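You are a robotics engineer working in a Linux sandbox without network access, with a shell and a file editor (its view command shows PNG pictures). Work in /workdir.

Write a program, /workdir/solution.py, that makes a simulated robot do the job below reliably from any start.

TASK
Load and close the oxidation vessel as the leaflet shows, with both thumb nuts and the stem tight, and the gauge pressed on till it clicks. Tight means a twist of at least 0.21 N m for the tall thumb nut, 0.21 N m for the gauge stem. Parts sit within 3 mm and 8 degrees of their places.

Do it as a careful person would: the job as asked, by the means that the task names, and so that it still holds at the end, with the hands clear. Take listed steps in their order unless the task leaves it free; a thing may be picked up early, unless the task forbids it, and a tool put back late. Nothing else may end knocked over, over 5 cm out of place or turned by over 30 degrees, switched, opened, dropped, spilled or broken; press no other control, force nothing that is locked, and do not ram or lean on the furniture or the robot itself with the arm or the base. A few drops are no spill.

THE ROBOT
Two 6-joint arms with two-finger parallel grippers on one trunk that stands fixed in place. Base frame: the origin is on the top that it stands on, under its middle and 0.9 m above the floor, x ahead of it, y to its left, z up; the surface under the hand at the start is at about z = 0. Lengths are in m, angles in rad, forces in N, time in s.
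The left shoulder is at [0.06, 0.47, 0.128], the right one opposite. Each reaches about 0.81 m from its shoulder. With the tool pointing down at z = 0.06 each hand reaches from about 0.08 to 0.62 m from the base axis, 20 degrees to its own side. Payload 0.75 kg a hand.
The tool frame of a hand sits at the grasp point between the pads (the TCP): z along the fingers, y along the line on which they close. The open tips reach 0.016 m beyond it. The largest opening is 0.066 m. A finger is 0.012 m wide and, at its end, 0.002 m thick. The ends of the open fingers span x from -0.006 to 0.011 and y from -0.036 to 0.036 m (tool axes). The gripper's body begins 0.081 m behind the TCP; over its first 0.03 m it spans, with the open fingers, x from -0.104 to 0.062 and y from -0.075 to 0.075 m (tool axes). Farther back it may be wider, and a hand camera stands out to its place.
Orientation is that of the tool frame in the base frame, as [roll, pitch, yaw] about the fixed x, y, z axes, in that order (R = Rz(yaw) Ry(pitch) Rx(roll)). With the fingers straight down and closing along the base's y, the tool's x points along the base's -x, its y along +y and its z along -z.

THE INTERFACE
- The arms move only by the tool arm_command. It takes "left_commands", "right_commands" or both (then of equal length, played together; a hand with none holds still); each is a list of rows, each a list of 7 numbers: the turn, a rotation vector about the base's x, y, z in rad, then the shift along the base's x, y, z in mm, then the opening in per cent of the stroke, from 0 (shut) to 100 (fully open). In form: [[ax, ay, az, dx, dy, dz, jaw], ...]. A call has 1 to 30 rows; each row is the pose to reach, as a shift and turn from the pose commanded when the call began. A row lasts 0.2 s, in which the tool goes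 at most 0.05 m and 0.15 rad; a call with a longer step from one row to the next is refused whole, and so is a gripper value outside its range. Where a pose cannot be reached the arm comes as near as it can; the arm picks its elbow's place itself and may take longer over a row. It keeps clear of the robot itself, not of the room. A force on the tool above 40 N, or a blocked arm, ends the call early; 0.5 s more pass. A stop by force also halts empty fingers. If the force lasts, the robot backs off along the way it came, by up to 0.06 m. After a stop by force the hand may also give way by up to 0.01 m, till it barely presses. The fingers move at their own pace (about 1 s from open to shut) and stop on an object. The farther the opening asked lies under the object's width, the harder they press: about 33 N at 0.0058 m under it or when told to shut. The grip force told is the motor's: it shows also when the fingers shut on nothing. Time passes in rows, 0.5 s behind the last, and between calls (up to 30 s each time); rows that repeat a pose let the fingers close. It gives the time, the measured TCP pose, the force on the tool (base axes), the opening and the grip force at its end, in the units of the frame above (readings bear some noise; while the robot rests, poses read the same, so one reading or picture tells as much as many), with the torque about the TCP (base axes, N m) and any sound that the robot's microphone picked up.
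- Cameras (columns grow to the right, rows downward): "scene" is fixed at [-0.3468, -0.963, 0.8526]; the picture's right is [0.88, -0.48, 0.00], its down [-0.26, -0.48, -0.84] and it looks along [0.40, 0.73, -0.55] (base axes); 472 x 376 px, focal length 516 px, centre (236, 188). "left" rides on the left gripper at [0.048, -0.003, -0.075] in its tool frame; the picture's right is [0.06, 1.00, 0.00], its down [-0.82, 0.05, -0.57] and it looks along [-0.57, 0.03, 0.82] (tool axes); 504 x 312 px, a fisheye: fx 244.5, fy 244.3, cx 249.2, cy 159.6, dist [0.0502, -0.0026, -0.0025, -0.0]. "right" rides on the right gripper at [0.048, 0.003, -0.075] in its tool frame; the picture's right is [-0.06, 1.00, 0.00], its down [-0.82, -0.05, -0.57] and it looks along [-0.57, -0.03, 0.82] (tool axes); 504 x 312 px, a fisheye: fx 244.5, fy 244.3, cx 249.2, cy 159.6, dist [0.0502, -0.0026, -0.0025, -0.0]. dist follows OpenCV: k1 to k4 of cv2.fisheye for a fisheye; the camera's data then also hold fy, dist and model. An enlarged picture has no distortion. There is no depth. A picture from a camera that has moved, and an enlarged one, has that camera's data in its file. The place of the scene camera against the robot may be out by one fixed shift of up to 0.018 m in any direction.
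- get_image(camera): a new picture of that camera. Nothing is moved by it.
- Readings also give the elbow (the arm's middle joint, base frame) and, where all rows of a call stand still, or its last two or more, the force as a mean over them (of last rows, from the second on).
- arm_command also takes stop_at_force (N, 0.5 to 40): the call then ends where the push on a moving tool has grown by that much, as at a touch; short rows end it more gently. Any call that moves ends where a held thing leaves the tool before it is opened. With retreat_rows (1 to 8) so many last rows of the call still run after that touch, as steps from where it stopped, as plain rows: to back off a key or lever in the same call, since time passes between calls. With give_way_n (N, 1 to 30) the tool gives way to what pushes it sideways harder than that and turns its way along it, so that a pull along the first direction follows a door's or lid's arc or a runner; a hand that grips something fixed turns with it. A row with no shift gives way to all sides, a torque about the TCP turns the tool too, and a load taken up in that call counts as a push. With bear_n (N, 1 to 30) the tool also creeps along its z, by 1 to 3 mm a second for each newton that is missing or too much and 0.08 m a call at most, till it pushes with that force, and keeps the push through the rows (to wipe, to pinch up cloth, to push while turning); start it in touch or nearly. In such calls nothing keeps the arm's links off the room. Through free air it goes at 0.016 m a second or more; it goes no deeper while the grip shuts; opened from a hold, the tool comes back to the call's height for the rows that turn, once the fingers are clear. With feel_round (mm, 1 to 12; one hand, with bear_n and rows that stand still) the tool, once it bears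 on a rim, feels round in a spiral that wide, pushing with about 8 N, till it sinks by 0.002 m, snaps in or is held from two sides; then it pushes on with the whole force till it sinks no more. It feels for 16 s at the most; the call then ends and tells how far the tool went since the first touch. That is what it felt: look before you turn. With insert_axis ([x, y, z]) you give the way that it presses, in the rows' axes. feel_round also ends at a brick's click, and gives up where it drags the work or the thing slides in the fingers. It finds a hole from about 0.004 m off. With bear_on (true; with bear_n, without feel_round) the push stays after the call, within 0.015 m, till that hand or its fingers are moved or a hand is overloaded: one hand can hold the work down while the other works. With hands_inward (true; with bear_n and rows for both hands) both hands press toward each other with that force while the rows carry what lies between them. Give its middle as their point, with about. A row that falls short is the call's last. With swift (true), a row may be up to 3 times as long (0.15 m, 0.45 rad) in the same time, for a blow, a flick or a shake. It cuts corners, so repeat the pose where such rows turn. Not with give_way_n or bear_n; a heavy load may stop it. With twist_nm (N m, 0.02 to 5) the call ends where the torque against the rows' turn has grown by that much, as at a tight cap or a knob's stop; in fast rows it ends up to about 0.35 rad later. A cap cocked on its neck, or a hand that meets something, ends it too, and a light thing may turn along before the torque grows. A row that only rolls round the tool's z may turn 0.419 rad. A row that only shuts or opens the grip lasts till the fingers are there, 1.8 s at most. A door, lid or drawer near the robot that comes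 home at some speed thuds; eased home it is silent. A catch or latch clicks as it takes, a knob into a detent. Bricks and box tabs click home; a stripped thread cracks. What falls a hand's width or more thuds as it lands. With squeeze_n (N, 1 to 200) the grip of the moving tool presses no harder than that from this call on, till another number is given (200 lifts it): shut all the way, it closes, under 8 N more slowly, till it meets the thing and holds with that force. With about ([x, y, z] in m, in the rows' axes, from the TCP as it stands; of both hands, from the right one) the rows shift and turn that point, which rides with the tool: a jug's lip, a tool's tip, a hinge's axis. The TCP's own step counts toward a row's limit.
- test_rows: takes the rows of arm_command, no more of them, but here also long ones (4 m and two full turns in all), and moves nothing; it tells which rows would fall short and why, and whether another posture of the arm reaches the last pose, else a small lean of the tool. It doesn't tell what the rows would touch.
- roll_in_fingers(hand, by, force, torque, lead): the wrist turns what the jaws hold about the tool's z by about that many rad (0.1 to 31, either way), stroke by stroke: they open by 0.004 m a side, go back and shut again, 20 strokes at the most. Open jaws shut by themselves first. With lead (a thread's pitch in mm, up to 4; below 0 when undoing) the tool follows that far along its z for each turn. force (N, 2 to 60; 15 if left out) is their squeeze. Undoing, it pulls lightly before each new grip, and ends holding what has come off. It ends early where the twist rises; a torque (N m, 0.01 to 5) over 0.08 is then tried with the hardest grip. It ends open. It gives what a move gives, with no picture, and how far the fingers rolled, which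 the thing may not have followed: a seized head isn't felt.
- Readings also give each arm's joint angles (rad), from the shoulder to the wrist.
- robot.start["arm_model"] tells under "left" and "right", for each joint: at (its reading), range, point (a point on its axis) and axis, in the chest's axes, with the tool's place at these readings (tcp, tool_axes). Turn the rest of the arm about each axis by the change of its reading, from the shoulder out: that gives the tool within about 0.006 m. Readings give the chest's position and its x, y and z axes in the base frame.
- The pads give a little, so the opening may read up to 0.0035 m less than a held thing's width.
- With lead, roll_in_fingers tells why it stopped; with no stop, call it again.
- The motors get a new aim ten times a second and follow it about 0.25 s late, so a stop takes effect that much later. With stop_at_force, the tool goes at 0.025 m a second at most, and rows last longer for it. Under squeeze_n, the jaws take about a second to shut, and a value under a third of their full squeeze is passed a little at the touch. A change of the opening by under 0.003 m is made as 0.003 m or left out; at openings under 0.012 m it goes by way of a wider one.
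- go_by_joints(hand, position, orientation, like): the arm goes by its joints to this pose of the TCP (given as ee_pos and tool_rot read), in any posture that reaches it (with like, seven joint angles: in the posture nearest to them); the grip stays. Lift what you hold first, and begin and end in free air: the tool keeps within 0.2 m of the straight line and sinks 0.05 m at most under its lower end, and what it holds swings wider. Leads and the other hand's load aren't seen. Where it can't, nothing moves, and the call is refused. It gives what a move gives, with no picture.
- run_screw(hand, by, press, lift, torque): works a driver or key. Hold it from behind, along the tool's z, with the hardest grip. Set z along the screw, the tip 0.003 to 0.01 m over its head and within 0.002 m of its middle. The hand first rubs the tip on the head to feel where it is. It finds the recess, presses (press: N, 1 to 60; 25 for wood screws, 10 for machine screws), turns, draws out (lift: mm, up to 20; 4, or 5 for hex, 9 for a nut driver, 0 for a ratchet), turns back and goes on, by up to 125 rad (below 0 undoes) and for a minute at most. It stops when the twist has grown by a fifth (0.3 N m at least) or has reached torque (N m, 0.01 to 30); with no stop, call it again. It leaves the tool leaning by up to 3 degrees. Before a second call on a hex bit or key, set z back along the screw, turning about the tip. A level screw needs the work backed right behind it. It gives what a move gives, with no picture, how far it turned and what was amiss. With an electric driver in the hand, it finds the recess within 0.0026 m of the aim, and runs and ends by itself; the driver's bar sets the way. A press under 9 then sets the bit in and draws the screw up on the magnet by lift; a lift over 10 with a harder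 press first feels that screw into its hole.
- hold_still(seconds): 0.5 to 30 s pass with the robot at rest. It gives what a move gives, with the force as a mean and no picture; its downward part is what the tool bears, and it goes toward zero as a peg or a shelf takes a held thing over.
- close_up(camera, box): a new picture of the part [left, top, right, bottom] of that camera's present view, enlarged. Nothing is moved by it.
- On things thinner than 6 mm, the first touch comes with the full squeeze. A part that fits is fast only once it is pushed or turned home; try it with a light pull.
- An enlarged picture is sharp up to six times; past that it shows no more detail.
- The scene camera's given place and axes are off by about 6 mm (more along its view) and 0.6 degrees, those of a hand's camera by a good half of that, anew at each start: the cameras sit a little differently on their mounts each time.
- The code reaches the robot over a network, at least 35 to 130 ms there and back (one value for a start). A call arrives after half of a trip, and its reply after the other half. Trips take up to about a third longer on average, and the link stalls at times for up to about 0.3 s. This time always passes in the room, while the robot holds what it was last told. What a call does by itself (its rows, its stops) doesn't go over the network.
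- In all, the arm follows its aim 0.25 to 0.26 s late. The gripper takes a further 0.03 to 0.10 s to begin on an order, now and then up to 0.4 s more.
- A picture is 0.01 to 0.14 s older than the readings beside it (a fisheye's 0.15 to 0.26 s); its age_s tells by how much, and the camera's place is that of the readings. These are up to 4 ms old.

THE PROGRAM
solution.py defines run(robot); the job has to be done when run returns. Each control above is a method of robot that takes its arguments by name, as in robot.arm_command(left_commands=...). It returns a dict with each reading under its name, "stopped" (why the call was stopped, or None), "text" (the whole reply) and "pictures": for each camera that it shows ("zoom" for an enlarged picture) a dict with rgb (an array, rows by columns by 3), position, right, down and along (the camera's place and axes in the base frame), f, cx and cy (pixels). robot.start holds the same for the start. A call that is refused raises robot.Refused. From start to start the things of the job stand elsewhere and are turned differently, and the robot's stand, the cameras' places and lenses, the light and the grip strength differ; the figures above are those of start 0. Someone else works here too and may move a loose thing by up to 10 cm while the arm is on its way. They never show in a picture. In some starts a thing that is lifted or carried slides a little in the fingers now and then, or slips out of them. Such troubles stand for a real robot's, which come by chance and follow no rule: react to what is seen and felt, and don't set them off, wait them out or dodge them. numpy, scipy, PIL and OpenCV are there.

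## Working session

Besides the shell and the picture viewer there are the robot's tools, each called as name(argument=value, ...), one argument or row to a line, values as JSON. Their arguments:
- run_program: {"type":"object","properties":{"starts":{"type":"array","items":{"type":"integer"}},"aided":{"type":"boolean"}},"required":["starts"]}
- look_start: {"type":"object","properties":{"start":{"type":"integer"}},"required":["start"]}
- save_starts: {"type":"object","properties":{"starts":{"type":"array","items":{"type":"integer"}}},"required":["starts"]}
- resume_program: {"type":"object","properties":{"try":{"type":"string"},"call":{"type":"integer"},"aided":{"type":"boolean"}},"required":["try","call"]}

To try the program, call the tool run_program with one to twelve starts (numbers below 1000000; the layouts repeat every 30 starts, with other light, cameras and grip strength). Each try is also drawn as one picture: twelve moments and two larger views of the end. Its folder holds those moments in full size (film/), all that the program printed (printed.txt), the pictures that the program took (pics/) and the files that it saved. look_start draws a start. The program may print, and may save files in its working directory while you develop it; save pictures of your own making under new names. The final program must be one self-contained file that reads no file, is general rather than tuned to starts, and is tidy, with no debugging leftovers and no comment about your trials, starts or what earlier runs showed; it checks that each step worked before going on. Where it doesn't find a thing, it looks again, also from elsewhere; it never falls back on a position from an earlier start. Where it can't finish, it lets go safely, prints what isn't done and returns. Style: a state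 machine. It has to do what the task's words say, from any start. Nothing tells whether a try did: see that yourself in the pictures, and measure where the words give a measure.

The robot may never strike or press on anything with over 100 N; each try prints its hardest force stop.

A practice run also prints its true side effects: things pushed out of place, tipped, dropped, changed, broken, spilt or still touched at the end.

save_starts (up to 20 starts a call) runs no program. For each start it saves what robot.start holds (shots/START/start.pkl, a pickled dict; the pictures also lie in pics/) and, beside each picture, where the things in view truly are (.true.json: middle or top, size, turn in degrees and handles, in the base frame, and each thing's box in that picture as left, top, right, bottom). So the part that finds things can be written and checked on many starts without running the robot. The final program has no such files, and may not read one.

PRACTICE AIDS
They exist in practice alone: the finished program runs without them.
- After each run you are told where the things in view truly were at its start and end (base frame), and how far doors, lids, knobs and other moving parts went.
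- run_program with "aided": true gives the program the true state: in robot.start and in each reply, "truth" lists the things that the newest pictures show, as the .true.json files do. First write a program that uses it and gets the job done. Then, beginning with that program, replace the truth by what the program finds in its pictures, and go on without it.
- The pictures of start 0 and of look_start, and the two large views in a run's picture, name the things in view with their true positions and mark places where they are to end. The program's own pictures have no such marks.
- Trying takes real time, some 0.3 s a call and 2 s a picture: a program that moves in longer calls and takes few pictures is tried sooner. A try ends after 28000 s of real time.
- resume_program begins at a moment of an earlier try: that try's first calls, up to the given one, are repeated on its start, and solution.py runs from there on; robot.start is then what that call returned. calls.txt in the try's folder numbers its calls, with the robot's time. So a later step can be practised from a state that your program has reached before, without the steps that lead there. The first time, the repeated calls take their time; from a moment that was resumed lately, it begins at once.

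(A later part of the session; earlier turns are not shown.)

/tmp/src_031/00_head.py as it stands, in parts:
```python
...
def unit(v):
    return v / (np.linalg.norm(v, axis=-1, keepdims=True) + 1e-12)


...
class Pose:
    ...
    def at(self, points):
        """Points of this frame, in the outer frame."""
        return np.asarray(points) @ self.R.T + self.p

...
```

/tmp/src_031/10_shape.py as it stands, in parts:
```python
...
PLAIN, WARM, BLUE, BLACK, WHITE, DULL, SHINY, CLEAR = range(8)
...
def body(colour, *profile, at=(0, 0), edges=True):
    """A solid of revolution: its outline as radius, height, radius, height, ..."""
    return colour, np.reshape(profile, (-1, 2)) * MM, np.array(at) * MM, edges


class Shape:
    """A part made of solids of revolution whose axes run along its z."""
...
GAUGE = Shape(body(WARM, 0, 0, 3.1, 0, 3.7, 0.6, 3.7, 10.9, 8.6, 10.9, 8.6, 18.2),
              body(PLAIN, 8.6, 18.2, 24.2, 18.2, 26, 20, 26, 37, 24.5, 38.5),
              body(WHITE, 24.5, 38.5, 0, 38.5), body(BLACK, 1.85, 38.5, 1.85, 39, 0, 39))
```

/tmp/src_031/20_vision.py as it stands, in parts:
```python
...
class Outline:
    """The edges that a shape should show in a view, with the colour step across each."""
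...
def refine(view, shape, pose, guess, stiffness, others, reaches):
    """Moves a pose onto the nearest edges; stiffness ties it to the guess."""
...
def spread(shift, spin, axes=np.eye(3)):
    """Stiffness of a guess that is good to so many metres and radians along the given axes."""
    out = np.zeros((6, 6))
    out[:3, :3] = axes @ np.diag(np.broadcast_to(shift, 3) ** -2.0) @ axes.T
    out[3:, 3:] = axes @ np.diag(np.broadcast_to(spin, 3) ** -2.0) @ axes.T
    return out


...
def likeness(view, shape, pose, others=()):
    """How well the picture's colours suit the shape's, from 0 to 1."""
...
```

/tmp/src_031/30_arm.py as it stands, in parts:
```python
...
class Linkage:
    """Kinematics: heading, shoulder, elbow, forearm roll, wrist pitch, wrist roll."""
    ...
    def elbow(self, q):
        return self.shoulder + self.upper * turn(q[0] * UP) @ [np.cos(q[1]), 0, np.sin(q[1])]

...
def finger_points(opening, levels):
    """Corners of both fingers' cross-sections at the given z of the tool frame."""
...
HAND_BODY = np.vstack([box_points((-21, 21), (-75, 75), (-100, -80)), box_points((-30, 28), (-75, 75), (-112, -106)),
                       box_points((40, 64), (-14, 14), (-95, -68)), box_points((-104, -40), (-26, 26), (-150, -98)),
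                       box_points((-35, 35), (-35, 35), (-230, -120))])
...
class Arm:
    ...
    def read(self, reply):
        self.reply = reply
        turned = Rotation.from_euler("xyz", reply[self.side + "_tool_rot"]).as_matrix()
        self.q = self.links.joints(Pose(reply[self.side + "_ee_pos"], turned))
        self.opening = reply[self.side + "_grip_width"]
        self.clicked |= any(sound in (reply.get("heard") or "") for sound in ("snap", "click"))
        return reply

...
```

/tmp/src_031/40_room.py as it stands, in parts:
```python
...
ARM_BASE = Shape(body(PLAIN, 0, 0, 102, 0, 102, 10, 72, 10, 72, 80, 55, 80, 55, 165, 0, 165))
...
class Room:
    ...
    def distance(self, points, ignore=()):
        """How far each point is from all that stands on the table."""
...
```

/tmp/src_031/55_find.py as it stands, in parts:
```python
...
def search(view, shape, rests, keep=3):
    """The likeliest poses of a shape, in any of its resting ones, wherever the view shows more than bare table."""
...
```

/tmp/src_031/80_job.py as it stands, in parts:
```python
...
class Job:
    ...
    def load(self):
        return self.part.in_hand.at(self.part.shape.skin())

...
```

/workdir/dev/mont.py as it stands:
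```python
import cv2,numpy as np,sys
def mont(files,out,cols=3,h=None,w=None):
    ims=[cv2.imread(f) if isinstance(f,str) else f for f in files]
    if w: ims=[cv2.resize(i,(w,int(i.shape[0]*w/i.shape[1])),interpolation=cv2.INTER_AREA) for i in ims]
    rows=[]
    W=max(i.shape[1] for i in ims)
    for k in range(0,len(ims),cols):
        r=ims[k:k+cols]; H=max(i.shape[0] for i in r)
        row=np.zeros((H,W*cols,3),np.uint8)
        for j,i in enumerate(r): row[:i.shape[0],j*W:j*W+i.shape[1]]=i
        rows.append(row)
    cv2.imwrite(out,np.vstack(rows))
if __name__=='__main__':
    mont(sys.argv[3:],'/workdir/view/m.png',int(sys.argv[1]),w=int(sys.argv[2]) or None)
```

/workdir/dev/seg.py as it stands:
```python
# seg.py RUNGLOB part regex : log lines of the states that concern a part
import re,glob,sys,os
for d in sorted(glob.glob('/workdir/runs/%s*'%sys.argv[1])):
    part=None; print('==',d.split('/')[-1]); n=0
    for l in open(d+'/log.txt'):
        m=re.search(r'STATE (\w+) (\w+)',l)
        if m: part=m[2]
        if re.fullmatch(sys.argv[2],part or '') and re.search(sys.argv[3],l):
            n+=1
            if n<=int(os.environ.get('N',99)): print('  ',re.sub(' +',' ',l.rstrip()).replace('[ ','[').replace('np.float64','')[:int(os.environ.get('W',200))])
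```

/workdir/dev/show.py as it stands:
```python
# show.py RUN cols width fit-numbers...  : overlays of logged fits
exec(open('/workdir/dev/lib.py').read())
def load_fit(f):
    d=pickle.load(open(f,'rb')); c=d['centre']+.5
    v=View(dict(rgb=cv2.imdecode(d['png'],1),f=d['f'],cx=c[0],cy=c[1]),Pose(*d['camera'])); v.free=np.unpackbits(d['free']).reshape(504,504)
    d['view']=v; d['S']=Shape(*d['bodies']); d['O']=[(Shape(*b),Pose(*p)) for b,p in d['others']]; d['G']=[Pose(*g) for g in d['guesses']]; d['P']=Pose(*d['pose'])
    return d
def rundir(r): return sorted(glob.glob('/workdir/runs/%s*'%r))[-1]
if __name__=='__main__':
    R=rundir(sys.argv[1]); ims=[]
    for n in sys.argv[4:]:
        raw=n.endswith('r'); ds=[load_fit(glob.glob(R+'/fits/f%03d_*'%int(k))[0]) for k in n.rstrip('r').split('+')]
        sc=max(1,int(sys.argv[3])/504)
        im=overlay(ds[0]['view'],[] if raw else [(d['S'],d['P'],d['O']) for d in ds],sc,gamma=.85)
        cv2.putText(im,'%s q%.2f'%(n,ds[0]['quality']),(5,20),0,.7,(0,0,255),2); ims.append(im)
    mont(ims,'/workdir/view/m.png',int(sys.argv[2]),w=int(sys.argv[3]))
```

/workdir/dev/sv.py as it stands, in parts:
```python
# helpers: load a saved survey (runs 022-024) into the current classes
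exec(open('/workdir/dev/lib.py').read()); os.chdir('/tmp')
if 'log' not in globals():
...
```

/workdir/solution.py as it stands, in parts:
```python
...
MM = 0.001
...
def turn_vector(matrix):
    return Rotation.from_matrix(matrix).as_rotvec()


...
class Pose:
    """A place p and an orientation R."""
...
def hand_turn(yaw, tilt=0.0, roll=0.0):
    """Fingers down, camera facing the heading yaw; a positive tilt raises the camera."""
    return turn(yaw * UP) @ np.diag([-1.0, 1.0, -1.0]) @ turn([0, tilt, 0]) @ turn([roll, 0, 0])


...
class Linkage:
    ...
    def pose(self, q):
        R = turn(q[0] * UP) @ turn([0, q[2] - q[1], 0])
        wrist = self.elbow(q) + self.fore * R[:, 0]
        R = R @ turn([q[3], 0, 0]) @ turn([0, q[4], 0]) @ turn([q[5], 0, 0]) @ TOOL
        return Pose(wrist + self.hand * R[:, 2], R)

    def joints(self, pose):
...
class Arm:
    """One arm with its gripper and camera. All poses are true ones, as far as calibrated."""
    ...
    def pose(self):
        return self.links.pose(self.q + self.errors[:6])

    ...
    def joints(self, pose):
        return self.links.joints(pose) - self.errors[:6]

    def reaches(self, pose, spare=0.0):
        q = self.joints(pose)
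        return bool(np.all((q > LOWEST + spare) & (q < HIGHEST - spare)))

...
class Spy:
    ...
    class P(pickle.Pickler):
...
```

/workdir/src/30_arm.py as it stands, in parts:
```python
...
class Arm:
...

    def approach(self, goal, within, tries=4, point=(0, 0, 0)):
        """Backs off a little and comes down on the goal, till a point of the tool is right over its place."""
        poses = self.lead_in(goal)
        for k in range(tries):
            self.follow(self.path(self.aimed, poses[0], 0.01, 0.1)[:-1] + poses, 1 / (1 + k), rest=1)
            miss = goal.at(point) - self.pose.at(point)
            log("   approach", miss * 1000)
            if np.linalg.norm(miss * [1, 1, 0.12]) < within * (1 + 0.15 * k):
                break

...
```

View /workdir/view/m.png

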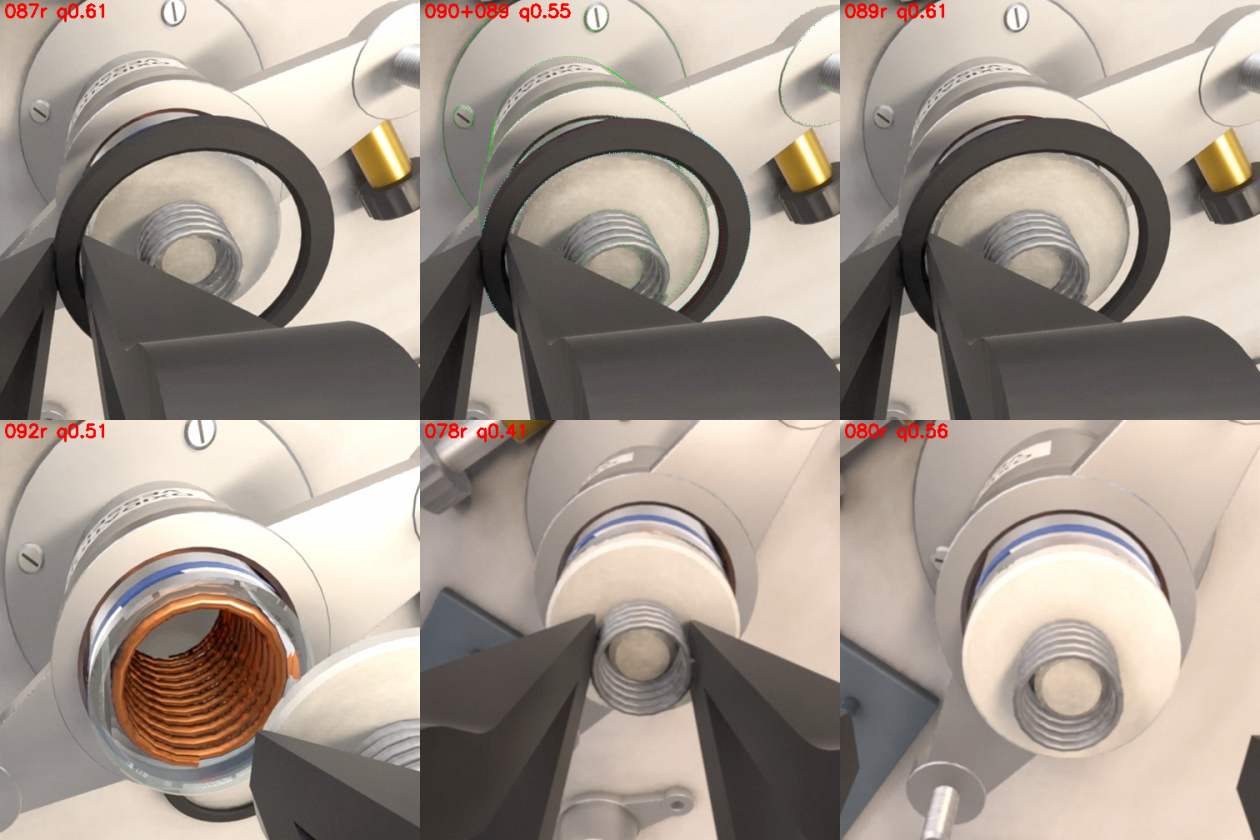

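```bash
cd /workdir; cat dev/lib.py | head -30; cat > /tmp/c1.py <<'E'
import sys; sys.argv=['x']
src=open('/workdir/dev/show.py').read().split("if __name__")[0]; exec(src)
import collections
rows=collections.defaultdict(list)
for f in sorted(glob.glob('/workdir/runs/031_*/fits/*.pkl')):
    if '_mix' in f or 'VESSEL' in f: continue
    if pickle.load(open(f,'rb'))['state']!='check': continue
    d=load_fit(f); v=d['view']
    n=len(Outline(v,d['S'],d['P'],d['O']).pixels); full=len(Outline(v,d['S'],d['P'],margin=300).pixels)
    rows[d['shape']].append('%s:%s q%.2f s%.2f l%.2f'%(f.split('start')[1][:2],f.split('/')[-1][1:4],d['quality'],n/max(full,1),likeness(v,d['S'],d['P'],d['O'])))
for k,r in rows.items(): print(k,' | '.join(r[:16]))
E
OMP_NUM_THREADS=1 python3 /tmp/c1.py
```

```text
import pickle,glob,sys,os,json,time
for _f in sorted(glob.glob('/workdir/src/*.py')): exec(compile(open(_f).read(),_f,'exec'))
sys.path.insert(0,'/workdir/dev')
from mont import mont
np.set_printoptions(precision=4,suppress=True,linewidth=200)
def rpy(v): return Rotation.from_euler('xyz',v).as_matrix()
def rawcam(p): return Pose(p['position'],Rotation.from_matrix(np.array([p['right'],p['down'],p['along']]).T).as_matrix())
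def overlay(v,items,sc=1,gamma=1.0,crop=False):
    im=(255*(v.rgb[:,:,::-1]/255.)**gamma).astype(np.uint8)
    im=cv2.resize(im,None,fx=sc,fy=sc,interpolation=cv2.INTER_CUBIC); U=[]
    for k,it in enumerate(items):
        o=Outline(v,*it,spacing=4/sc**.5); U.append(o.pixels)
        for p,w,l in zip(o.pixels,o.warm,o.light):
            x,y=np.round((p+.5)*sc-.5).astype(int)
            cv2.rectangle(im,(x,y),(x,y),(255,0,255) if w else (255,255,0) if l else [(0,230,0),(0,0,255)][k%2],-1)
    if crop and len(np.vstack(U)):
        U=np.vstack(U)*sc; a=np.maximum(U.min(0)-20,0).astype(int); b=(U.max(0)+20).astype(int); im=im[a[1]:b[1],a[0]:b[0]]
    return im
def load_survey(d):
    X=pickle.load(open(d+'/survey.pkl','rb')); S,M,shots=X[:3]
    class R: start=S
    arms={s:Arm(R,s) for s in('left','right')}
    for s,a in arms.items(): a.find_camera([sh for t,sh in shots if t==s])
    if len(X)>3:
        for s,a in arms.items(): a.errors=X[3][s]
    return S,arms,shots,X[4:]
LINER 31:029 q0.51 s0.72 l1.00 | 32:030 q0.36 s0.77 l1.00 | 34:032 q0.42 s0.76 l1.00 | 35:032 q0.43 s0.70 l1.00 | 39:028 q0.40 s0.77 l1.00 | 40:031 q0.48 s0.70 l1.00 | 44:031 q0.48 s0.69 l1.00 | 47:033 q0.37 s0.76 l1.00 | 49:030 q0.40 s0.73 l1.00 | 52:033 q0.41 s0.77 l1.00 | 55:037 q0.39 s0.74 l1.00 | 57:032 q0.51 s0.70 l1.00
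COIL 31:047 q0.48 s0.87 l1.00 | 32:044 q0.53 s0.94 l1.00 | 34:062 q0.46 s0.96 l1.00 | 35:048 q0.47 s0.70 l1.00 | 39:048 q0.49 s0.96 l1.00 | 40:047 q0.49 s0.69 l1.00 | 44:047 q0.56 s0.70 l1.00 | 47:049 q0.47 s0.88 l1.00 | 49:044 q0.47 s0.95 l1.00 | 52:051 q0.52 s0.94 l1.00 | 55:053 q0.51 s0.95 l1.00 | 57:050 q0.48 s0.92 l1.00
COVER 31:061 q0.64 s1.00 l1.00 | 34:080 q0.55 s1.00 l1.00 | 35:060 q0.62 s1.00 l1.00 | 39:062 q0.59 s1.00 l1.00 | 40:065 q0.65 s1.00 l1.00 | 44:065 q0.71 s1.00 l1.00 | 47:068 q0.59 s1.00 l1.00 | 49:060 q0.52 s1.00 l1.00 | 52:067 q0.59 s1.00 l1.00 | 55:071 q0.56 s1.00 l1.00 | 57:062 q0.66 s1.00 l1.00
SPRING 31:079 q0.64 s0.95 l1.00 | 34:095 q0.52 s0.94 l1.00 | 35:080 q0.56 s0.91 l1.00 | 39:077 q0.48 s0.91 l1.00 | 40:082 q0.59 s0.94 l1.00 | 44:079 q0.63 s0.89 l1.00 | 47:082 q0.64 s0.91 l1.00 | 49:080 q0.53 s0.69 l1.00 | 52:079 q0.46 s0.71 l1.00 | 55:085 q0.62 s0.93 l1.00 | 57:076 q0.51 s0.95 l1.00
RING 31:091 q0.75 s0.55 l1.00 | 34:107 q0.71 s0.72 l1.00 | 34:115 q0.87 s0.37 l1.00 | 35:092 q0.51 s0.24 l0.03 | 39:091 q0.74 s0.67 l1.00 | 39:099 q0.92 s0.37 l1.00 | 40:094 q0.81 s0.40 l1.00 | 44:097 q0.46 s0.64 l1.00 | 44:105 q0.86 s0.36 l1.00 | 47:100 q0.83 s0.39 l1.00 | 49:092 q0.85 s0.38 l1.00 | 52:093 q0.72 s0.54 l1.00 | 55:105 q0.83 s0.44 l1.00 | 57:082 q0.51 s0.23 l0.09
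HEAD 31:107 q0.72 s0.96 l1.00 | 34:131 q0.72 s0.96 l1.00 | 35:120 q0.71 s0.96 l1.00 | 39:117 q0.74 s0.97 l1.00 | 40:110 q0.72 s0.97 l1.00 | 44:121 q0.62 s0.96 l1.00 | 47:116 q0.77 s0.96 l1.00 | 49:112 q0.60 s0.92 l1.00 | 52:109 q0.67 s0.86 l1.00 | 55:119 q0.78 s0.97 l1.00
WASHER 31:121 q0.64 s0.87 l0.54 | 31:135 q0.65 s0.69 l0.58 | 34:147 q0.52 s0.87 l0.49 | 34:159 q0.59 s0.86 l0.85 | 35:134 q0.49 s0.87 l0.51 | 35:148 q0.57 s0.87 l0.88 | 39:129 q0.43 s0.86 l0.98 | 39:145 q0.50 s0.87 l0.81 | 40:122 q0.62 s0.87 l1.00 | 40:134 q0.55 s0.44 l0.37 | 44:135 q0.62 s0.87 l0.52 | 44:151 q0.87 s0.07 l0.50 | 47:130 q0.47 s0.87 l0.25 | 47:146 q0.52 s0.82 l0.86 | 49:128 q0.66 s0.86 l1.00 | 49:142 q0.58 s0.87 l0.34
NUT 31:160 q0.44 s1.00 l1.00 | 34:178 q0.40 s0.96 l1.00 | 34:196 q0.42 s1.00 l1.00 | 34:201 q0.39 s0.98 l1.00 | 34:209 q0.38 s0.95 l1.00 | 34:217 q0.42 s0.96 l1.00 | 34:225 q0.40 s1.00 l1.00 | 34:233 q0.43 s0.96 l1.00 | 35:173 q0.39 s1.00 l1.00 | 35:196 q0.38 s1.00 l1.00 | 35:208 q0.46 s1.00 l1.00 | 35:216 q0.38 s1.00 l1.00 | 35:224 q0.43 s1.00 l1.00 | 35:232 q0.41 s1.00 l1.00 | 39:166 q0.39 s1.00 l0.97 | 39:185 q0.45 s1.00 l1.00
GASKET 34:247 q0.85 s0.60 l1.00 | 35:246 q0.92 s0.58 l1.00 | 39:239 q0.85 s0.58 l1.00 | 40:219 q0.86 s0.57 l1.00 | 44:236 q0.80 s0.58 l1.00 | 47:237 q0.89 s0.68 l1.00 | 49:230 q0.86 s0.58 l1.00 | 52:227 q0.85 s0.60 l1.00 | 55:228 q0.84 s0.59 l1.00
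STEM 34:271 q0.54 s1.00 l0.99 | 34:279 q0.51 s1.00 l1.00 | 34:289 q0.54 s1.00 l1.00 | 35:271 q0.56 s1.00 l1.00 | 35:279 q0.60 s1.00 l1.00 | 35:287 q0.60 s0.90 l1.00 | 35:295 q0.62 s1.00 l1.00 | 35:303 q0.58 s1.00 l1.00 | 39:258 q0.53 s1.00 l1.00 | 39:268 q0.50 s1.00 l0.95 | 39:276 q0.50 s1.00 l1.00 | 40:242 q0.57 s1.00 l1.00 | 40:250 q0.62 s1.00 l1.00 | 40:258 q0.61 s1.00 l1.00 | 44:258 q0.57 s1.00 l0.87 | 44:268 q0.59 s1.00 l1.00
GAUGE 39:300 q0.61 s1.00 l1.00 | 39:308 q0.52 s1.00 l1.00 | 40:290 q0.65 s1.00 l1.00 | 40:298 q0.73 s1.00 l1.00 | 40:306 q0.73 s1.00 l1.00 | 40:314 q0.73 s1.00 l1.00 | 40:322 q0.73 s1.00 l1.00 | 40:330 q0.73 s1.00 l1.00 | 40:338 q0.74 s1.00 l1.00 | 44:290 q0.61 s1.00 l1.00 | 44:298 q0.44 s1.00 l1.00 | 47:318 q0.69 s1.00 l1.00 | 47:326 q0.67 s1.00 l1.00
```

```bash
cd /workdir; grep -h -B1 -A3 "held thing left" runs/02[5-9]*/log.txt runs/03*/log.txt | grep -E "STOP|TROUBLE|STATE|held " | cut -c1-260 | sed 's/the commanded pose is now the measured one//' ; cat dev/slides.py; python3 dev/slides.py 031 | head -40
```

```text
[137 249] STATE carry spring left
[138 252] STOP arm_command stopped in row 7 (left hand): the held thing left the tool; 
[138 252] NOTE arm_command stopped in row 7 (left hand) the held thing left the tool; 
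[138 252] TROUBLE carry the left arm was stopped: stopped in row 7 (left hand): the held thing left the tool;  [([0.432, 0.01, 0.008], 180, 0.0, -71.0)]
[138 252] STATE recover spring left
[447 859] STOP arm_command stopped in row 4 (right hand): the held thing left the tool; 
[447 859] NOTE arm_command stopped in row 4 (right hand) the held thing left the tool; 
[447 859] TROUBLE lift the nut is not in the hand [([0.34, 0.032, 0.122], 0, 0.102, 71.0), ([0.34, -0.092, 0.122], 0, 0.102, -35.0)]
[447 859] STATE recover nut right
[192 374] STATE set_down head right
[193 376] STOP arm_command stopped in row 5 (right hand): the held thing left the tool; 
[193 376] NOTE arm_command stopped in row 5 (right hand) the held thing left the tool; 
[193 376] TROUBLE set_down the right arm was stopped: stopped in row 5 (right hand): the held thing left the tool;  [([0.335, -0.205, 0.025], 0, 0.0, 103.0)]
[193 376] STATE recover head right
[778 1418] STATE carry gauge right
[779 1421] STOP arm_command stopped in row 11 (right hand): the held thing left the tool; 
[779 1421] NOTE arm_command stopped in row 11 (right hand) the held thing left the tool; 
[779 1421] TROUBLE carry the right arm was stopped: stopped in row 11 (right hand): the held thing left the tool;  [([0.29, 0.12, 0.204], 0, 0.184, 25.0)]
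[779 1421] STATE recover gauge right
[782 1425] STATE find gauge right
[475 888] STOP arm_command stopped in row 4 (right hand): the held thing left the tool; 
[475 888] NOTE arm_command stopped in row 4 (right hand) the held thing left the tool; 
[475 888] TROUBLE lift the nut is not in the hand [([0.29, -0.042, 0.122], 0, 0.102, 83.0), ([0.29, 0.082, 0.122], 0, 0.102, -25.0)]
[475 888] STATE recover nut right
[478 892] STATE check nut right
[733 1306] STOP arm_command stopped in row 4 (right hand): the held thing left the tool; 
[733 1306] NOTE arm_command stopped in row 4 (right hand) the held thing left the tool; 
[733 1306] TROUBLE lift the gauge is not in the hand [([0.274, -0.086, 0.02], 0, 0.0, 82.0)]
[733 1306] STATE recover gauge right
[736 1310] STATE find gauge right
[170 311] STATE carry ring left
[171 318] STOP arm_command stopped in row 29 (left hand): the held thing left the tool; 
[171 318] NOTE arm_command stopped in row 29 (left hand) the held thing left the tool; 
[171 318] TROUBLE carry the left arm was stopped: stopped in row 29 (left hand): the held thing left the tool;  [([0.206, -0.038, 0.002], 0, 0.0, 119.0)]
[171 318] STATE recover ring left
[174 322] STATE check ring left
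[186 344] STATE carry head right
[187 347] STOP arm_command stopped in row 8 (right hand): the held thing left the tool; 
[187 347] NOTE arm_command stopped in row 8 (right hand) the held thing left the tool; 
[187 347] TROUBLE carry the right arm was stopped: stopped in row 8 (right hand): the held thing left the tool;  [([0.584, -0.227, 0.029], 96, -0.009, -91.0)]
[187 347] STATE recover head right
[190 351] STATE find head right
import re,glob,sys
for d in sorted(glob.glob('/workdir/runs/%s_*'%sys.argv[1])):
    L=open(d+'/log.txt').read().split('\n'); out=[]; state=part=None; first=False
    for l in L:
        m=re.search(r'STATE (\w+) (\w+)',l)
        if m: state,part=m.groups(); first=state in('lift','align','set_down')
        m=re.search(r'f(\d+)_([A-Z]+) q ([\d.]+) n (\d+) p \[(.*?)\] d \[(.*?)\] lean ([\d.]+)',l)
        if m and first:
            dd=[float(x) for x in m[6].split()]; n=sum(x*x for x in dd)**.5
            if n>2.2 or float(m[3])<.3 or state=='align' and float(m[7])>5: out.append('%s:%s f%s q%s d%s lean%s'%(state,part,m[1],m[3],dd,m[7]))
            first=False
        if 'TROUBLE' in l and ('hand' in l or 'left the tool' in l): out.append('!! '+l[:60]+l[l.rfind('[(['):])
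    print(d[-7:],*out,sep='\n    ')
start31
    align:spring f066 q0.55 d[-0.9, 0.8, 1.4] lean10.8
start32
start34
    !! [475 888] TROUBLE lift the nut is not in the hand [([0.29, -[([0.29, -0.042, 0.122], 0, 0.102, 83.0), ([0.29, 0.082, 0.122], 0, 0.102, -25.0)]
start35
    align:spring f065 q0.59 d[-0.7, 0.9, 1.9] lean12.5
    lift:nut f153 q0.49 d[-2.6, 0.7, -1.4] lean89.7
start39
    !! [152 302] TROUBLE lift the spring is not in the hand [([0.20[([0.207, 0.109, 0.008], 0, 0.0, -96.0)]
    lift:spring f069 q0.51 d[-0.5, -1.2, -2.0] lean1.7
    lift:ring f081 q0.64 d[-2.5, 0.2, 0.2] lean1.5
    set_down:stem f244 q0.38 d[-2.2, -3.0, -2.3] lean12.2
    lift:gauge f280 q0.62 d[0.8, 1.4, 4.0] lean42.0
    align:gauge f291 q0.61 d[0.1, 1.2, -2.2] lean4.4
start40
    align:spring f071 q0.56 d[-1.7, 2.3, 3.0] lean0.6
    align:gasket f210 q0.58 d[0.2, -1.1, -2.4] lean7.5
    lift:gauge f268 q0.26 d[-0.0, 0.3, 1.1] lean30.4
    align:gauge f269 q0.35 d[-0.2, -0.1, 0.4] lean11.4
start44
    lift:gauge f280 q0.72 d[-2.3, 0.6, 2.2] lean1.4
start47
    align:cover f055 q0.48 d[0.1, 0.0, -5.5] lean0.5
    lift:ring f086 q0.23 d[-1.2, 0.9, -0.4] lean4.8
    align:ring f087 q0.30 d[0.5, 0.1, 2.7] lean8.7
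    align:washer f121 q0.62 d[0.1, 1.0, 2.1] lean4.7
    set_down:nut f156 q0.75 d[-0.3, -0.3, -2.7] lean1.0
    align:stem f253 q0.57 d[-0.1, -0.1, -2.7] lean0.7
    !! [733 1306] TROUBLE lift the gauge is not in the hand [([0.27[([0.274, -0.086, 0.02], 0, 0.0, 82.0)]
    align:gauge f290 q0.57 d[1.4, 0.7, 4.4] lean1.2
    set_down:gauge f302 q0.59 d[0.8, -1.4, -4.3] lean0.3
start49
    align:washer f133 q0.64 d[0.1, 0.2, 1.6] lean5.4
start52
    lift:nut f151 q0.41 d[0.6, 0.7, -2.1] lean0.7
    lift:stem f231 q0.58 d[0.1, 0.8, 3.6] lean94.7
start55
start57
    align:spring f067 q0.51 d[-2.4, -1.1, 1.9] lean10.2
```

```bash
cd /workdir; W=200 dev/lg 031_start35 135 162 XXX | sed 's/ approach / a /'; N=12 W=160 python3 dev/seg.py '031_start[34][947]' gauge "PLAN|PRESS|snap"
```

```text
[135 249] STATE align spring left
[136 249] f065_SPRING q 0.59 n 208 p [337.6 -33.1 133.4] d [-0.7 0.9 1.9] lean 12.5
[136 249] f066_mix q 0.33 n 991 p [335.6 -31.2 0.4] d [-2.1 -0.8 0.4] lean 1.0
[136 249] miss [-3.97 2.91 -11.24] [10.78 6.42 -0. ]
[137 253] a [1.36 -1.03 -1.95]
[138 256] a [-1. -0.88 -0.44]
[139 258] a [0.58 -0.35 0.19]
[140 258] f067_SPRING q 0.60 n 210 p [332.7 -30.7 122.5] d [0.1 -0.2 0.5] lean 0.9
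[140 258] f068_mix q 0.37 n 929 p [336.8 -31.1 1.7] d [1.1 -0.3 1.3] lean 1.1
[140 258] miss [1.89 -0.23 0.99] [0.78 0.34 -0. ]
[141 262] a [1.54 -3.56 0.22]
[142 264] a [2.23 -3.11 2.21]
[143 267] a [2.54 -3.32 1.19]
[144 270] a [2.51 -3.15 1.75]
[145 270] f069_SPRING q 0.56 n 211 p [331.5 -28.7 121.8] d [0.2 -0.4 0. ] lean 0.2
[145 270] f070_mix q 0.39 n 910 p [335.8 -30.8 0.7] d [-0.9 0.3 -1. ] lean 1.0
[145 270] miss [2.23 -1.85 0.64] [0.17 0.04 0. ]
[146 273] a [1.47 -2.12 5.86]
[147 276] a [1.61 -2.9 -4.49]
[148 279] a [2.16 -2.76 -1.61]
[149 282] a [1.64 -2.47 -0.57]
[150 282] f071_SPRING q 0.46 n 213 p [332.1 -29.7 122.3] d [0.6 -1.2 -0.3] lean 0.1
[150 282] f072_mix q 0.40 n 904 p [336.2 -30.8 -1.2] d [0.2 -0.1 -1.9] lean 1.2
[150 282] miss [1.67 -1.13 -1.75] [0.09 0.11 0. ]
[151 285] a [1.92 -1.52 -1.61]
[152 288] a [-0.36 -1.38 0.34]
[153 291] a [0.57 -1.15 0.91]
[154 294] a [0.86 -1.26 0.12]
[155 294] f073_SPRING q 0.30 n 200 p [332.3 -30. 120.5] d [-0.1 -0. 0.2] lean 0.5
[155 294] f074_mix q 0.37 n 919 p [337. -31.6 -1.1] d [1.1 -1.1 0.1] lean 0.9
[155 294] miss [2.93 -2.15 0.17] [0.36 0.28 0. ]
[156 298] a [2.24 -3.62 1.65]
[157 300] a [2.18 -4.2 1.77]
[158 303] a [2.01 -3.72 2.17]
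[159 306] a [0.87 -3.08 3.7 ]
[160 306] f075_SPRING q 0.37 n 190 p [334.2 -30.4 117.3] d [0.2 -0.6 0.3] lean 1.0
[160 306] f076_mix q 0.40 n 873 p [336.9 -30.6 -0.1] d [0.1 0.5 1. ] lean 1.0
[160 306] miss [1.26 -1.76 4.42] [0.87 0.44 -0. ]
[160 306] STATE insert spring left
[162 308] f077_SPRING q 0.49 n 150 p [335. -31.5 110.9] d [0.4 -0.5 -0.5] lean 0.3
[162 308] f078_mix q 0.41 n 851 p [336.6 -29.7 0. ] d [-0.1 1.1 0.1] lean 0.8
[162 308] lowered [-0.65 -0.82 1.11] wanted 0.0 0.2783 [4.2, -7.4, 2.9]
[162 308] TRUTH insert spring [([0.34, -0.031, 0.119], 6, 0.11, 48.0)]
[162 308] STATE release spring left
== 031_start34
== 031_start39
   [771 1357] PLAN 0.57 right (52, 29, 6) tilt -30 [1.27 1.28 2. -0.21 0.6 -2.5 ] None
   [810 1428] PLAN 0.82 left (0, 38.5, 0) tilt -15 [-1.22 1.14 1.05 -0.18 1.46 0.59] None
   [819 1446] NOTE arm_command heard snap
   [819 1446] PRESS 16 [0.9, 2.8, 18.0] [186.37 14.63 239.94] [([0.19, 0.019, 0.204], 1, 0.184, 166.0)]
== 031_start44
   [689 1235] PLAN 0.75 right (52, 29, 6) tilt -15 [1.36 1.25 1.91 -0.31 0.94 1.89] None
   [715 1281] PLAN 0.76 right (0, 38.5, 0) tilt -30 [0.89 1.11 1.07 0.35 1.2 -0.67] None
   [725 1301] PRESS 16 [0.2, -3.1, 17.4] [331.11 -26.76 241.78] [([0.34, -0.03, 0.204], 4, 0.182, 68.0)]
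   [726 1304] NOTE arm_command heard snap
   [726 1304] PRESS 23 [-1.5, -6.5, 26.4] [331.72 -25.6 241.22] [([0.34, -0.03, 0.204], 3, 0.183, 68.0)]
== 031_start47
   [722 1288] PLAN 0.66 right (52, 29, 6) tilt -30 [0.87 1.02 1.65 0.6 0.86 -1.7 ] None
   [746 1324] PLAN 0.32 right (52, 29, 6) tilt -45 [0.95 1.1 1.77 0.42 0.62 -1.78] None
   [756 1339] PLAN 0.53 right (52, 29, 6) tilt 15 [0.97 1. 1.55 0.24 0.95 1.64] None
   [792 1417] PLAN 0.69 right (52, 29, 6) tilt -30 [0.88 1.05 1.71 0.62 0.79 -1.62] None
   [821 1468] PLAN 0.76 right (0, 38.5, 0) tilt -30 [1.24 1.06 1. -0.29 1.14 0.43] None
   [830 1484] NOTE arm_command heard snap
   [830 1484] PRESS 16 [-3.3, -3.5, 17.4] [288.42 20.74 241.86] [([0.29, 0.019, 0.204], 1, 0.184, -5.0)]
== 031_start49
```

```bash
cd /workdir; cat dev/build.py; cat > exp/e23.py <<'E'
import pickle
def run(robot):
    arm=Arm(robot,'left'); rng=np.random.default_rng(0); out=[]; here=arm.links.pose(arm.q)
    while len(out)<500:
        r=rng.uniform(.11,.25); a=rng.uniform(-2.0,0.3); z=rng.choice([.012,.012,.04,.08,.15,.25])
        p=arm.links.shoulder*[1,1,0]+[r*np.cos(a),r*np.sin(a),z]
        T=Pose(p,hand_turn(rng.uniform(0,6.28),rng.choice([0,0,-.26,.26,-.52,-.8,.7])))
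        if not arm.reaches(T): continue
        q=arm.joints(T); qv=q.copy(); qv[1:3]=[1.2,1.2]
        poses=[arm.links.pose(x) for x in list(np.linspace(arm.q,qv,4)[1:])+list(np.linspace(qv,q,4)[1:])]
        rows=[[*turn_vector(P.R@here.R.T).tolist(),*((P.p-here.p)/MM).tolist(),100] for P in poses]
        try: rep=robot.test_rows(left_commands=rows)
        except robot.Refused as e: print('refused',e); continue
        if len(out)<4: print({k:v for k,v in rep.items() if k!='pictures'})
        out.append((q,T.p,T.R,rep['text']))
    pickle.dump(out,open('tests.pkl','wb'))
E
python3 dev/build.py exp/e23.py; tail -3 solution.py
```

```text
import sys,glob,base64,re
# usage: build.py [--final] [extra files...]  -> solution.py = src/*.py + extras
parts=[open(f).read().strip('\n') for f in sorted(glob.glob('/workdir/src/*.py'))]
if '--final' in sys.argv: parts=[re.sub(r'(?m)^ *log\(.*\n','',p+'\n').strip('\n') for p in parts]
for f in sys.argv[1:]:
    if f!='--final': parts.append('STATES=[%r]'%base64.b64encode(open(f,'rb').read()) if f.endswith('.pkl') else open(f).read().strip('\n'))
open('/workdir/solution.py','w').write('\n\n\n'.join(parts)+'\n')
compile(open('/workdir/solution.py').read(),'solution.py','exec')
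        if len(out)<4: print({k:v for k,v in rep.items() if k!='pictures'})
        out.append((q,T.p,T.R,rep['text']))
    pickle.dump(out,open('tests.pkl','wb'))
```

run_program(
  starts=[32],
)

```text
start 32: the program ran to its end; ended at 45 s after 500 calls; force stops 0; side effects: none; picture: runs/032_start32/film.png
truly, at the start (base frame, m): glass liner middle [0.412, -0.048, 0.042], turned -168.0 degrees; copper coil middle [0.326, 0.097, 0.037], turned 89.0 degrees; white liner cover middle [0.127, 0.353, 0.009], turned -130.0 degrees; hold-down spring middle [0.124, 0.134, 0.008], turned -5.0 degrees; black seal ring middle [0.306, 0.312, 0.018], turned -84.0 degrees; steel vessel head middle [0.344, -0.184, 0.025], turned -117.0 degrees; steel washer middle [0.314, 0.243, 0.017], turned -84.0 degrees; steel washer middle [0.319, 0.193, 0.017], turned -84.0 degrees; copper gasket middle [0.214, -0.199, 0.017], turned -82.0 degrees; tall thumb nut middle [0.121, -0.168, 0.012], turned -29.0 degrees; tall thumb nut middle [0.236, -0.065, 0.012], turned 78.0 degrees; gauge stem middle [0.06, -0.101, 0.012], turned 139.0 degrees; pressure gauge middle [0.166, -0.354, 0.02], turned 93.0 degrees; peg board middle [0.213, -0.187, 0.011], turned -82.0 degrees; rib board middle [0.312, 0.253, 0.008], turned -84.0 degrees; leaflet middle [0.569, -0.134, 0.133], turned -87.0 degrees
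truly, at the end (base frame, m): glass liner middle [0.412, -0.048, 0.042], turned -168.0 degrees; copper coil middle [0.326, 0.097, 0.037], turned 89.0 degrees; white liner cover middle [0.127, 0.353, 0.009], turned -130.0 degrees; hold-down spring middle [0.124, 0.134, 0.008], turned -5.0 degrees; black seal ring middle [0.306, 0.312, 0.018], turned -84.0 degrees; steel vessel head middle [0.344, -0.184, 0.025], turned -117.0 degrees; steel washer middle [0.314, 0.243, 0.017], turned -84.0 degrees; steel washer middle [0.319, 0.193, 0.017], turned -84.0 degrees; copper gasket middle [0.214, -0.199, 0.017], turned -82.0 degrees; tall thumb nut middle [0.121, -0.168, 0.012], turned -29.0 degrees; tall thumb nut middle [0.236, -0.065, 0.012], turned 78.0 degrees; gauge stem middle [0.06, -0.101, 0.012], turned 139.0 degrees; pressure gauge middle [0.166, -0.354, 0.02], turned 93.0 degrees; peg board middle [0.213, -0.187, 0.011], turned -82.0 degrees; rib board middle [0.312, 0.253, 0.008], turned -84.0 degrees; leaflet middle [0.569, -0.134, 0.133], turned -87.0 degrees
{'stopped': None, 'text': 'every row is in reach', 'every row is in reach': ''}
{'stopped': None, 'text': 'every row is in reach', 'every row is in reach': ''}
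{'stopped': None, 'text': 'every row is in reach', 'every row is in reach': ''}
{'stopped': None, 'text': 'every row is in reach', 'every row is in reach': ''}
```

```bash
cd /workdir; cat > /tmp/s1.py <<'E'
exec(open('/workdir/dev/lib.py').read())
import re,collections
X=pickle.load(open('/workdir/runs/032_start32/tests.pkl','rb'))
print(collections.Counter(re.sub(r'[\d.]+','N',x[3])[:170] for x in X).most_common(6))
sh=np.array([.06,.47,0])
bad=np.array(["robot's body" in x[3] for x in X]); ok=np.array([x[3].startswith('every') for x in X]); print(bad.sum(),ok.sum())
F=[]
for q,p,R,t in X:
    T=Pose(p,R); B=T.at(HAND_BODY); 
    d=lambda P,h:np.hypot(np.hypot(*(P-sh)[:,:2].T),np.maximum(P[:,2]-h,0)).min()
    F.append([np.hypot(*(p-sh)[:2]),p[2],q[2],q[1],q[4],d(B,.128),d(B,.08),ARM_BASE.distance(B-sh).min(),ARM_BASE.distance(T.at(np.vstack(finger_points(.066,(15,-16,-60))))-sh).min()])
F=np.array(F)
for i,n in enumerate('r z q2 q1 q4 dB128 dB80 model fingers'.split()): print(n,'bad',np.percentile(F[bad,i],[0,10,50,90,100]).round(3),'ok',np.percentile(F[ok,i],[0,10,50,90,100]).round(3))
k=np.argsort(-F[:,7]); print(F[k][bad[k]][:25].round(3))
E
python3 /tmp/s1.py
```

```text
[('every row is in reach', 310), ("left hand would fall short: row N (row N: the arm would meet the robot's body; short by N m and N rad; no clear posture reaches the last pose from here; it does with the ", 48), ("left hand would fall short: row N (row N: the arm would meet the robot's body; short by N m and N rad; no clear posture reaches the last pose from here)", 40), ("left hand would fall short: row N, N, N, N (row N: the arm would meet the robot's body; short by N m and N rad; another posture of the arm reaches the last pose)", 29), ('left hand would fall short: row N, N, N, N (row N: joint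 N at its end (N is at the shoulder); short by N m and N rad; another posture of the arm reaches the last pose)', 25), ("left hand would fall short: row N, N, N, N, N (row N: the arm would meet the robot's body; short by N m and N rad; another posture of the arm reaches the last pose)", 7)]
146 310
r bad [0.111 0.116 0.152 0.23  0.249] ok [0.111 0.138 0.195 0.237 0.25 ]
z bad [0.012 0.012 0.04  0.08  0.25 ] ok [0.012 0.012 0.08  0.25  0.25 ]
q2 bad [1.699 2.159 2.49  2.66  2.749] ok [1.561 1.813 2.21  2.471 2.706]
q1 bad [1.08  1.388 1.718 2.069 2.487] ok [0.993 1.388 1.767 2.109 2.575]
q4 bad [0.377 0.747 0.984 1.376 2.002] ok [0.414 0.745 1.265 1.793 2.117]
dB128 bad [0.015 0.051 0.085 0.164 0.258] ok [0.03  0.097 0.153 0.235 0.29 ]
dB80 bad [0.028 0.06  0.094 0.181 0.297] ok [0.051 0.112 0.17  0.276 0.323]
model bad [-0.039 -0.008  0.021  0.095  0.194] ok [-0.025  0.035  0.087  0.174  0.223]
fingers bad [-0.03  -0.005  0.021  0.101  0.163] ok [0.008 0.038 0.084 0.136 0.197]
[[0.238 0.25  1.699 1.772 1.644 0.258 0.297 0.194 0.163]
 [0.24  0.04  1.896 1.08  1.481 0.225 0.227 0.156 0.106]
 [0.249 0.15  1.888 1.581 1.453 0.221 0.248 0.155 0.147]
 [0.208 0.04  1.982 1.173 1.438 0.196 0.203 0.135 0.079]
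 [0.243 0.04  2.05  1.284 1.214 0.195 0.199 0.129 0.107]
 [0.235 0.15  2.016 1.748 1.303 0.194 0.22  0.127 0.146]
 [0.235 0.08  2.072 1.437 1.3   0.179 0.193 0.121 0.112]
 [0.247 0.15  2.056 1.769 1.222 0.187 0.215 0.12  0.12 ]
 [0.177 0.25  2.094 2.068 1.763 0.18  0.217 0.116 0.109]
 [0.224 0.08  2.098 1.386 1.382 0.17  0.184 0.113 0.103]
 [0.243 0.08  2.157 1.618 1.032 0.172 0.187 0.11  0.118]
 [0.183 0.08  2.103 1.39  1.49  0.167 0.181 0.109 0.074]
 [0.238 0.08  2.172 1.635 1.034 0.169 0.184 0.107 0.114]
 [0.238 0.012 2.284 1.459 0.746 0.178 0.178 0.102 0.101]
 [0.216 0.08  2.126 1.56  1.225 0.164 0.19  0.098 0.104]
 [0.202 0.012 2.14  1.132 1.271 0.165 0.165 0.093 0.062]
 [0.233 0.15  2.302 2.04  0.968 0.157 0.178 0.091 0.109]
 [0.208 0.08  2.264 1.741 1.048 0.146 0.16  0.09  0.102]
 [0.21  0.15  2.156 1.908 1.258 0.156 0.189 0.089 0.086]
 [0.187 0.04  2.162 1.367 1.262 0.146 0.168 0.083 0.06 ]
 [0.168 0.15  2.187 1.997 1.38  0.148 0.182 0.082 0.069]
 [0.231 0.012 2.308 1.481 0.743 0.151 0.153 0.081 0.081]
 [0.211 0.012 2.373 1.54  0.738 0.147 0.147 0.075 0.098]
 [0.211 0.04  2.332 1.631 0.869 0.13  0.142 0.074 0.081]
 [0.196 0.08  2.3   1.788 1.059 0.134 0.153 0.072 0.078]]
```

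```bash
cd /workdir; cat >> /tmp/s1.py <<'E'
print('----')
bad=np.array([bool(re.search(r"short: row (5, )?6 \(row \d: the arm would meet",x[3])) for x in X]); print(bad.sum())
L=Linkage.__new__(Linkage); S=pickle.load(open('/workdir/shots/0/start.pkl','rb')); L=Linkage(S['arm_model']['left'],S['chest position'])
G=[]
for q,p,R,t in X:
    T=Pose(p,R); B=T.at(HAND_BODY); e=L.elbow(q); s=L.shoulder; u=unit(e-s)
    tt=np.clip((B-s)@u,0,L.upper); du=np.linalg.norm(B-s-tt[:,None]*u,axis=1).min()
    G.append([du,ARM_BASE.distance(B-sh).min(),ARM_BASE.distance(T.at(np.vstack(finger_points(.066,(15,-16,-60))))-sh).min(),q[2],np.hypot(*(p-sh)[:2]),p[2],q[5]])
G=np.array(G)
for i,n in enumerate('upper base fing q2 r'.split()): print(n,'bad',np.percentile(G[bad,i],[0,10,50,90,95,100]).round(3),'ok',np.percentile(G[ok,i],[0,2,5,10,50]).round(3))
k=np.argsort(-G[:,1]); print(G[k][bad[k]][:16].round(3))
E
python3 /tmp/s1.py | sed -n '/----/,$p'
```

```text
----
90
upper bad [0.015 0.046 0.074 0.1   0.11  0.132] ok [0.03  0.055 0.078 0.094 0.145]
base bad [-0.039 -0.011  0.011  0.035  0.042  0.064] ok [-0.025 -0.005  0.018  0.035  0.087]
fing bad [-0.017 -0.008  0.012  0.032  0.037  0.091] ok [0.008 0.017 0.027 0.038 0.084]
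q2 bad [2.211 2.417 2.532 2.675 2.711 2.749] ok [1.561 1.689 1.734 1.813 2.21 ]
r bad [0.111 0.114 0.138 0.169 0.19  0.242] ok [0.111 0.117 0.128 0.138 0.195]
[[ 0.114  0.064  0.03   2.211  0.129  0.08   0.171]
 [ 0.132  0.062  0.059  2.359  0.207  0.012 -0.99 ]
 [ 0.117  0.049 -0.005  2.304  0.127  0.012 -0.167]
 [ 0.118  0.047  0.027  2.417  0.163  0.012 -0.526]
 [ 0.099  0.043  0.002  2.34   0.112  0.08  -0.336]
 [ 0.096  0.041  0.032  2.422  0.167  0.04  -0.897]
 [ 0.107  0.04  -0.005  2.322  0.112  0.012  0.065]
 [ 0.113  0.039  0.02   2.383  0.158  0.012 -2.684]
 [ 0.105  0.037  0.002  2.345  0.141  0.012 -2.863]
 [ 0.092  0.034  0.033  2.511  0.168  0.012 -2.384]
 [ 0.089  0.034  0.019  2.462  0.149  0.012 -2.634]
 [ 0.089  0.031  0.021  2.532  0.144  0.04  -0.648]
 [ 0.086  0.031  0.031  2.522  0.165  0.012  2.417]
 [ 0.084  0.028  0.023  2.499  0.161  0.04  -1.226]
 [ 0.095  0.028  0.019  2.47   0.153  0.012 -2.519]
 [ 0.084  0.028  0.012  2.426  0.131  0.04   0.41 ]]
```

```bash
cd /workdir; cat > /tmp/g2.py <<'E'
import sys; sys.argv=['x']
exec(open('/workdir/dev/show.py').read().split("if __name__")[0])
fs=[f for s in (39,44,47) for f in sorted(glob.glob('/workdir/runs/031_start%d/fits/*GAUGE*'%s))][::2]+sorted(glob.glob('/workdir/runs/031_start40/fits/*GAUGE*'))[13:30:2]
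D=[load_fit(f) for f in fs]; print(len(D))
def G(dial=24.5,top=38.5,ch=37,R=26,both=0,low=20,hub=1.85):
    return Shape(body(WARM, 0, 0, 3.1, 0, 3.7, 0.6, 3.7, 10.9, 8.6, 10.9, 8.6, 18.2),
              body(PLAIN, 8.6, 18.2, 24.2, 18.2, R, low, R, ch, *([both,top] if both else []), dial, top),
              body(WHITE, dial, top, 0, top), body(BLACK, hub, top, hub, top+.5, 0, top+.5))
for name,kw in [('now',{}),('23.7',dict(dial=23.7)),('24',dict(dial=24)),('23.4',dict(dial=23.4)),('both',dict(dial=23.7,both=24.6)),('23.7 ch36',dict(dial=23.7,ch=36.3)),('23.7 ch37.5',dict(dial=23.7,ch=37.5)),('23.9 top39',dict(dial=23.9,top=39)),('23.9 low19',dict(dial=23.9,low=19.3)),('23.9 low21',dict(dial=23.9,low=20.7))]:
    S=G(**kw); q=[refine(d['view'],S,d['P'],d['P'],spread(.003,.05),d['O'],(4,3,2,2)).quality for d in D]
    print(name,np.mean(q).round(3),np.percentile(q,[0,10,50]).round(2))
E
OMP_NUM_THREADS=1 python3 /tmp/g2.py
```

```text
40
now 0.583 [0.33 0.46 0.6 ]
23.7 0.599 [0.27 0.37 0.65]
24 0.568 [0.29 0.42 0.59]
23.4 0.605 [0.2  0.36 0.65]
both 0.527 [0.29 0.35 0.57]
23.7 ch36 0.54 [0.31 0.36 0.57]
23.7 ch37.5 0.585 [0.27 0.4  0.61]
23.9 top39 0.566 [0.3  0.42 0.59]
23.9 low19 0.529 [0.22 0.4  0.53]
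23.9 low21 0.525 [0.29 0.41 0.52]
```

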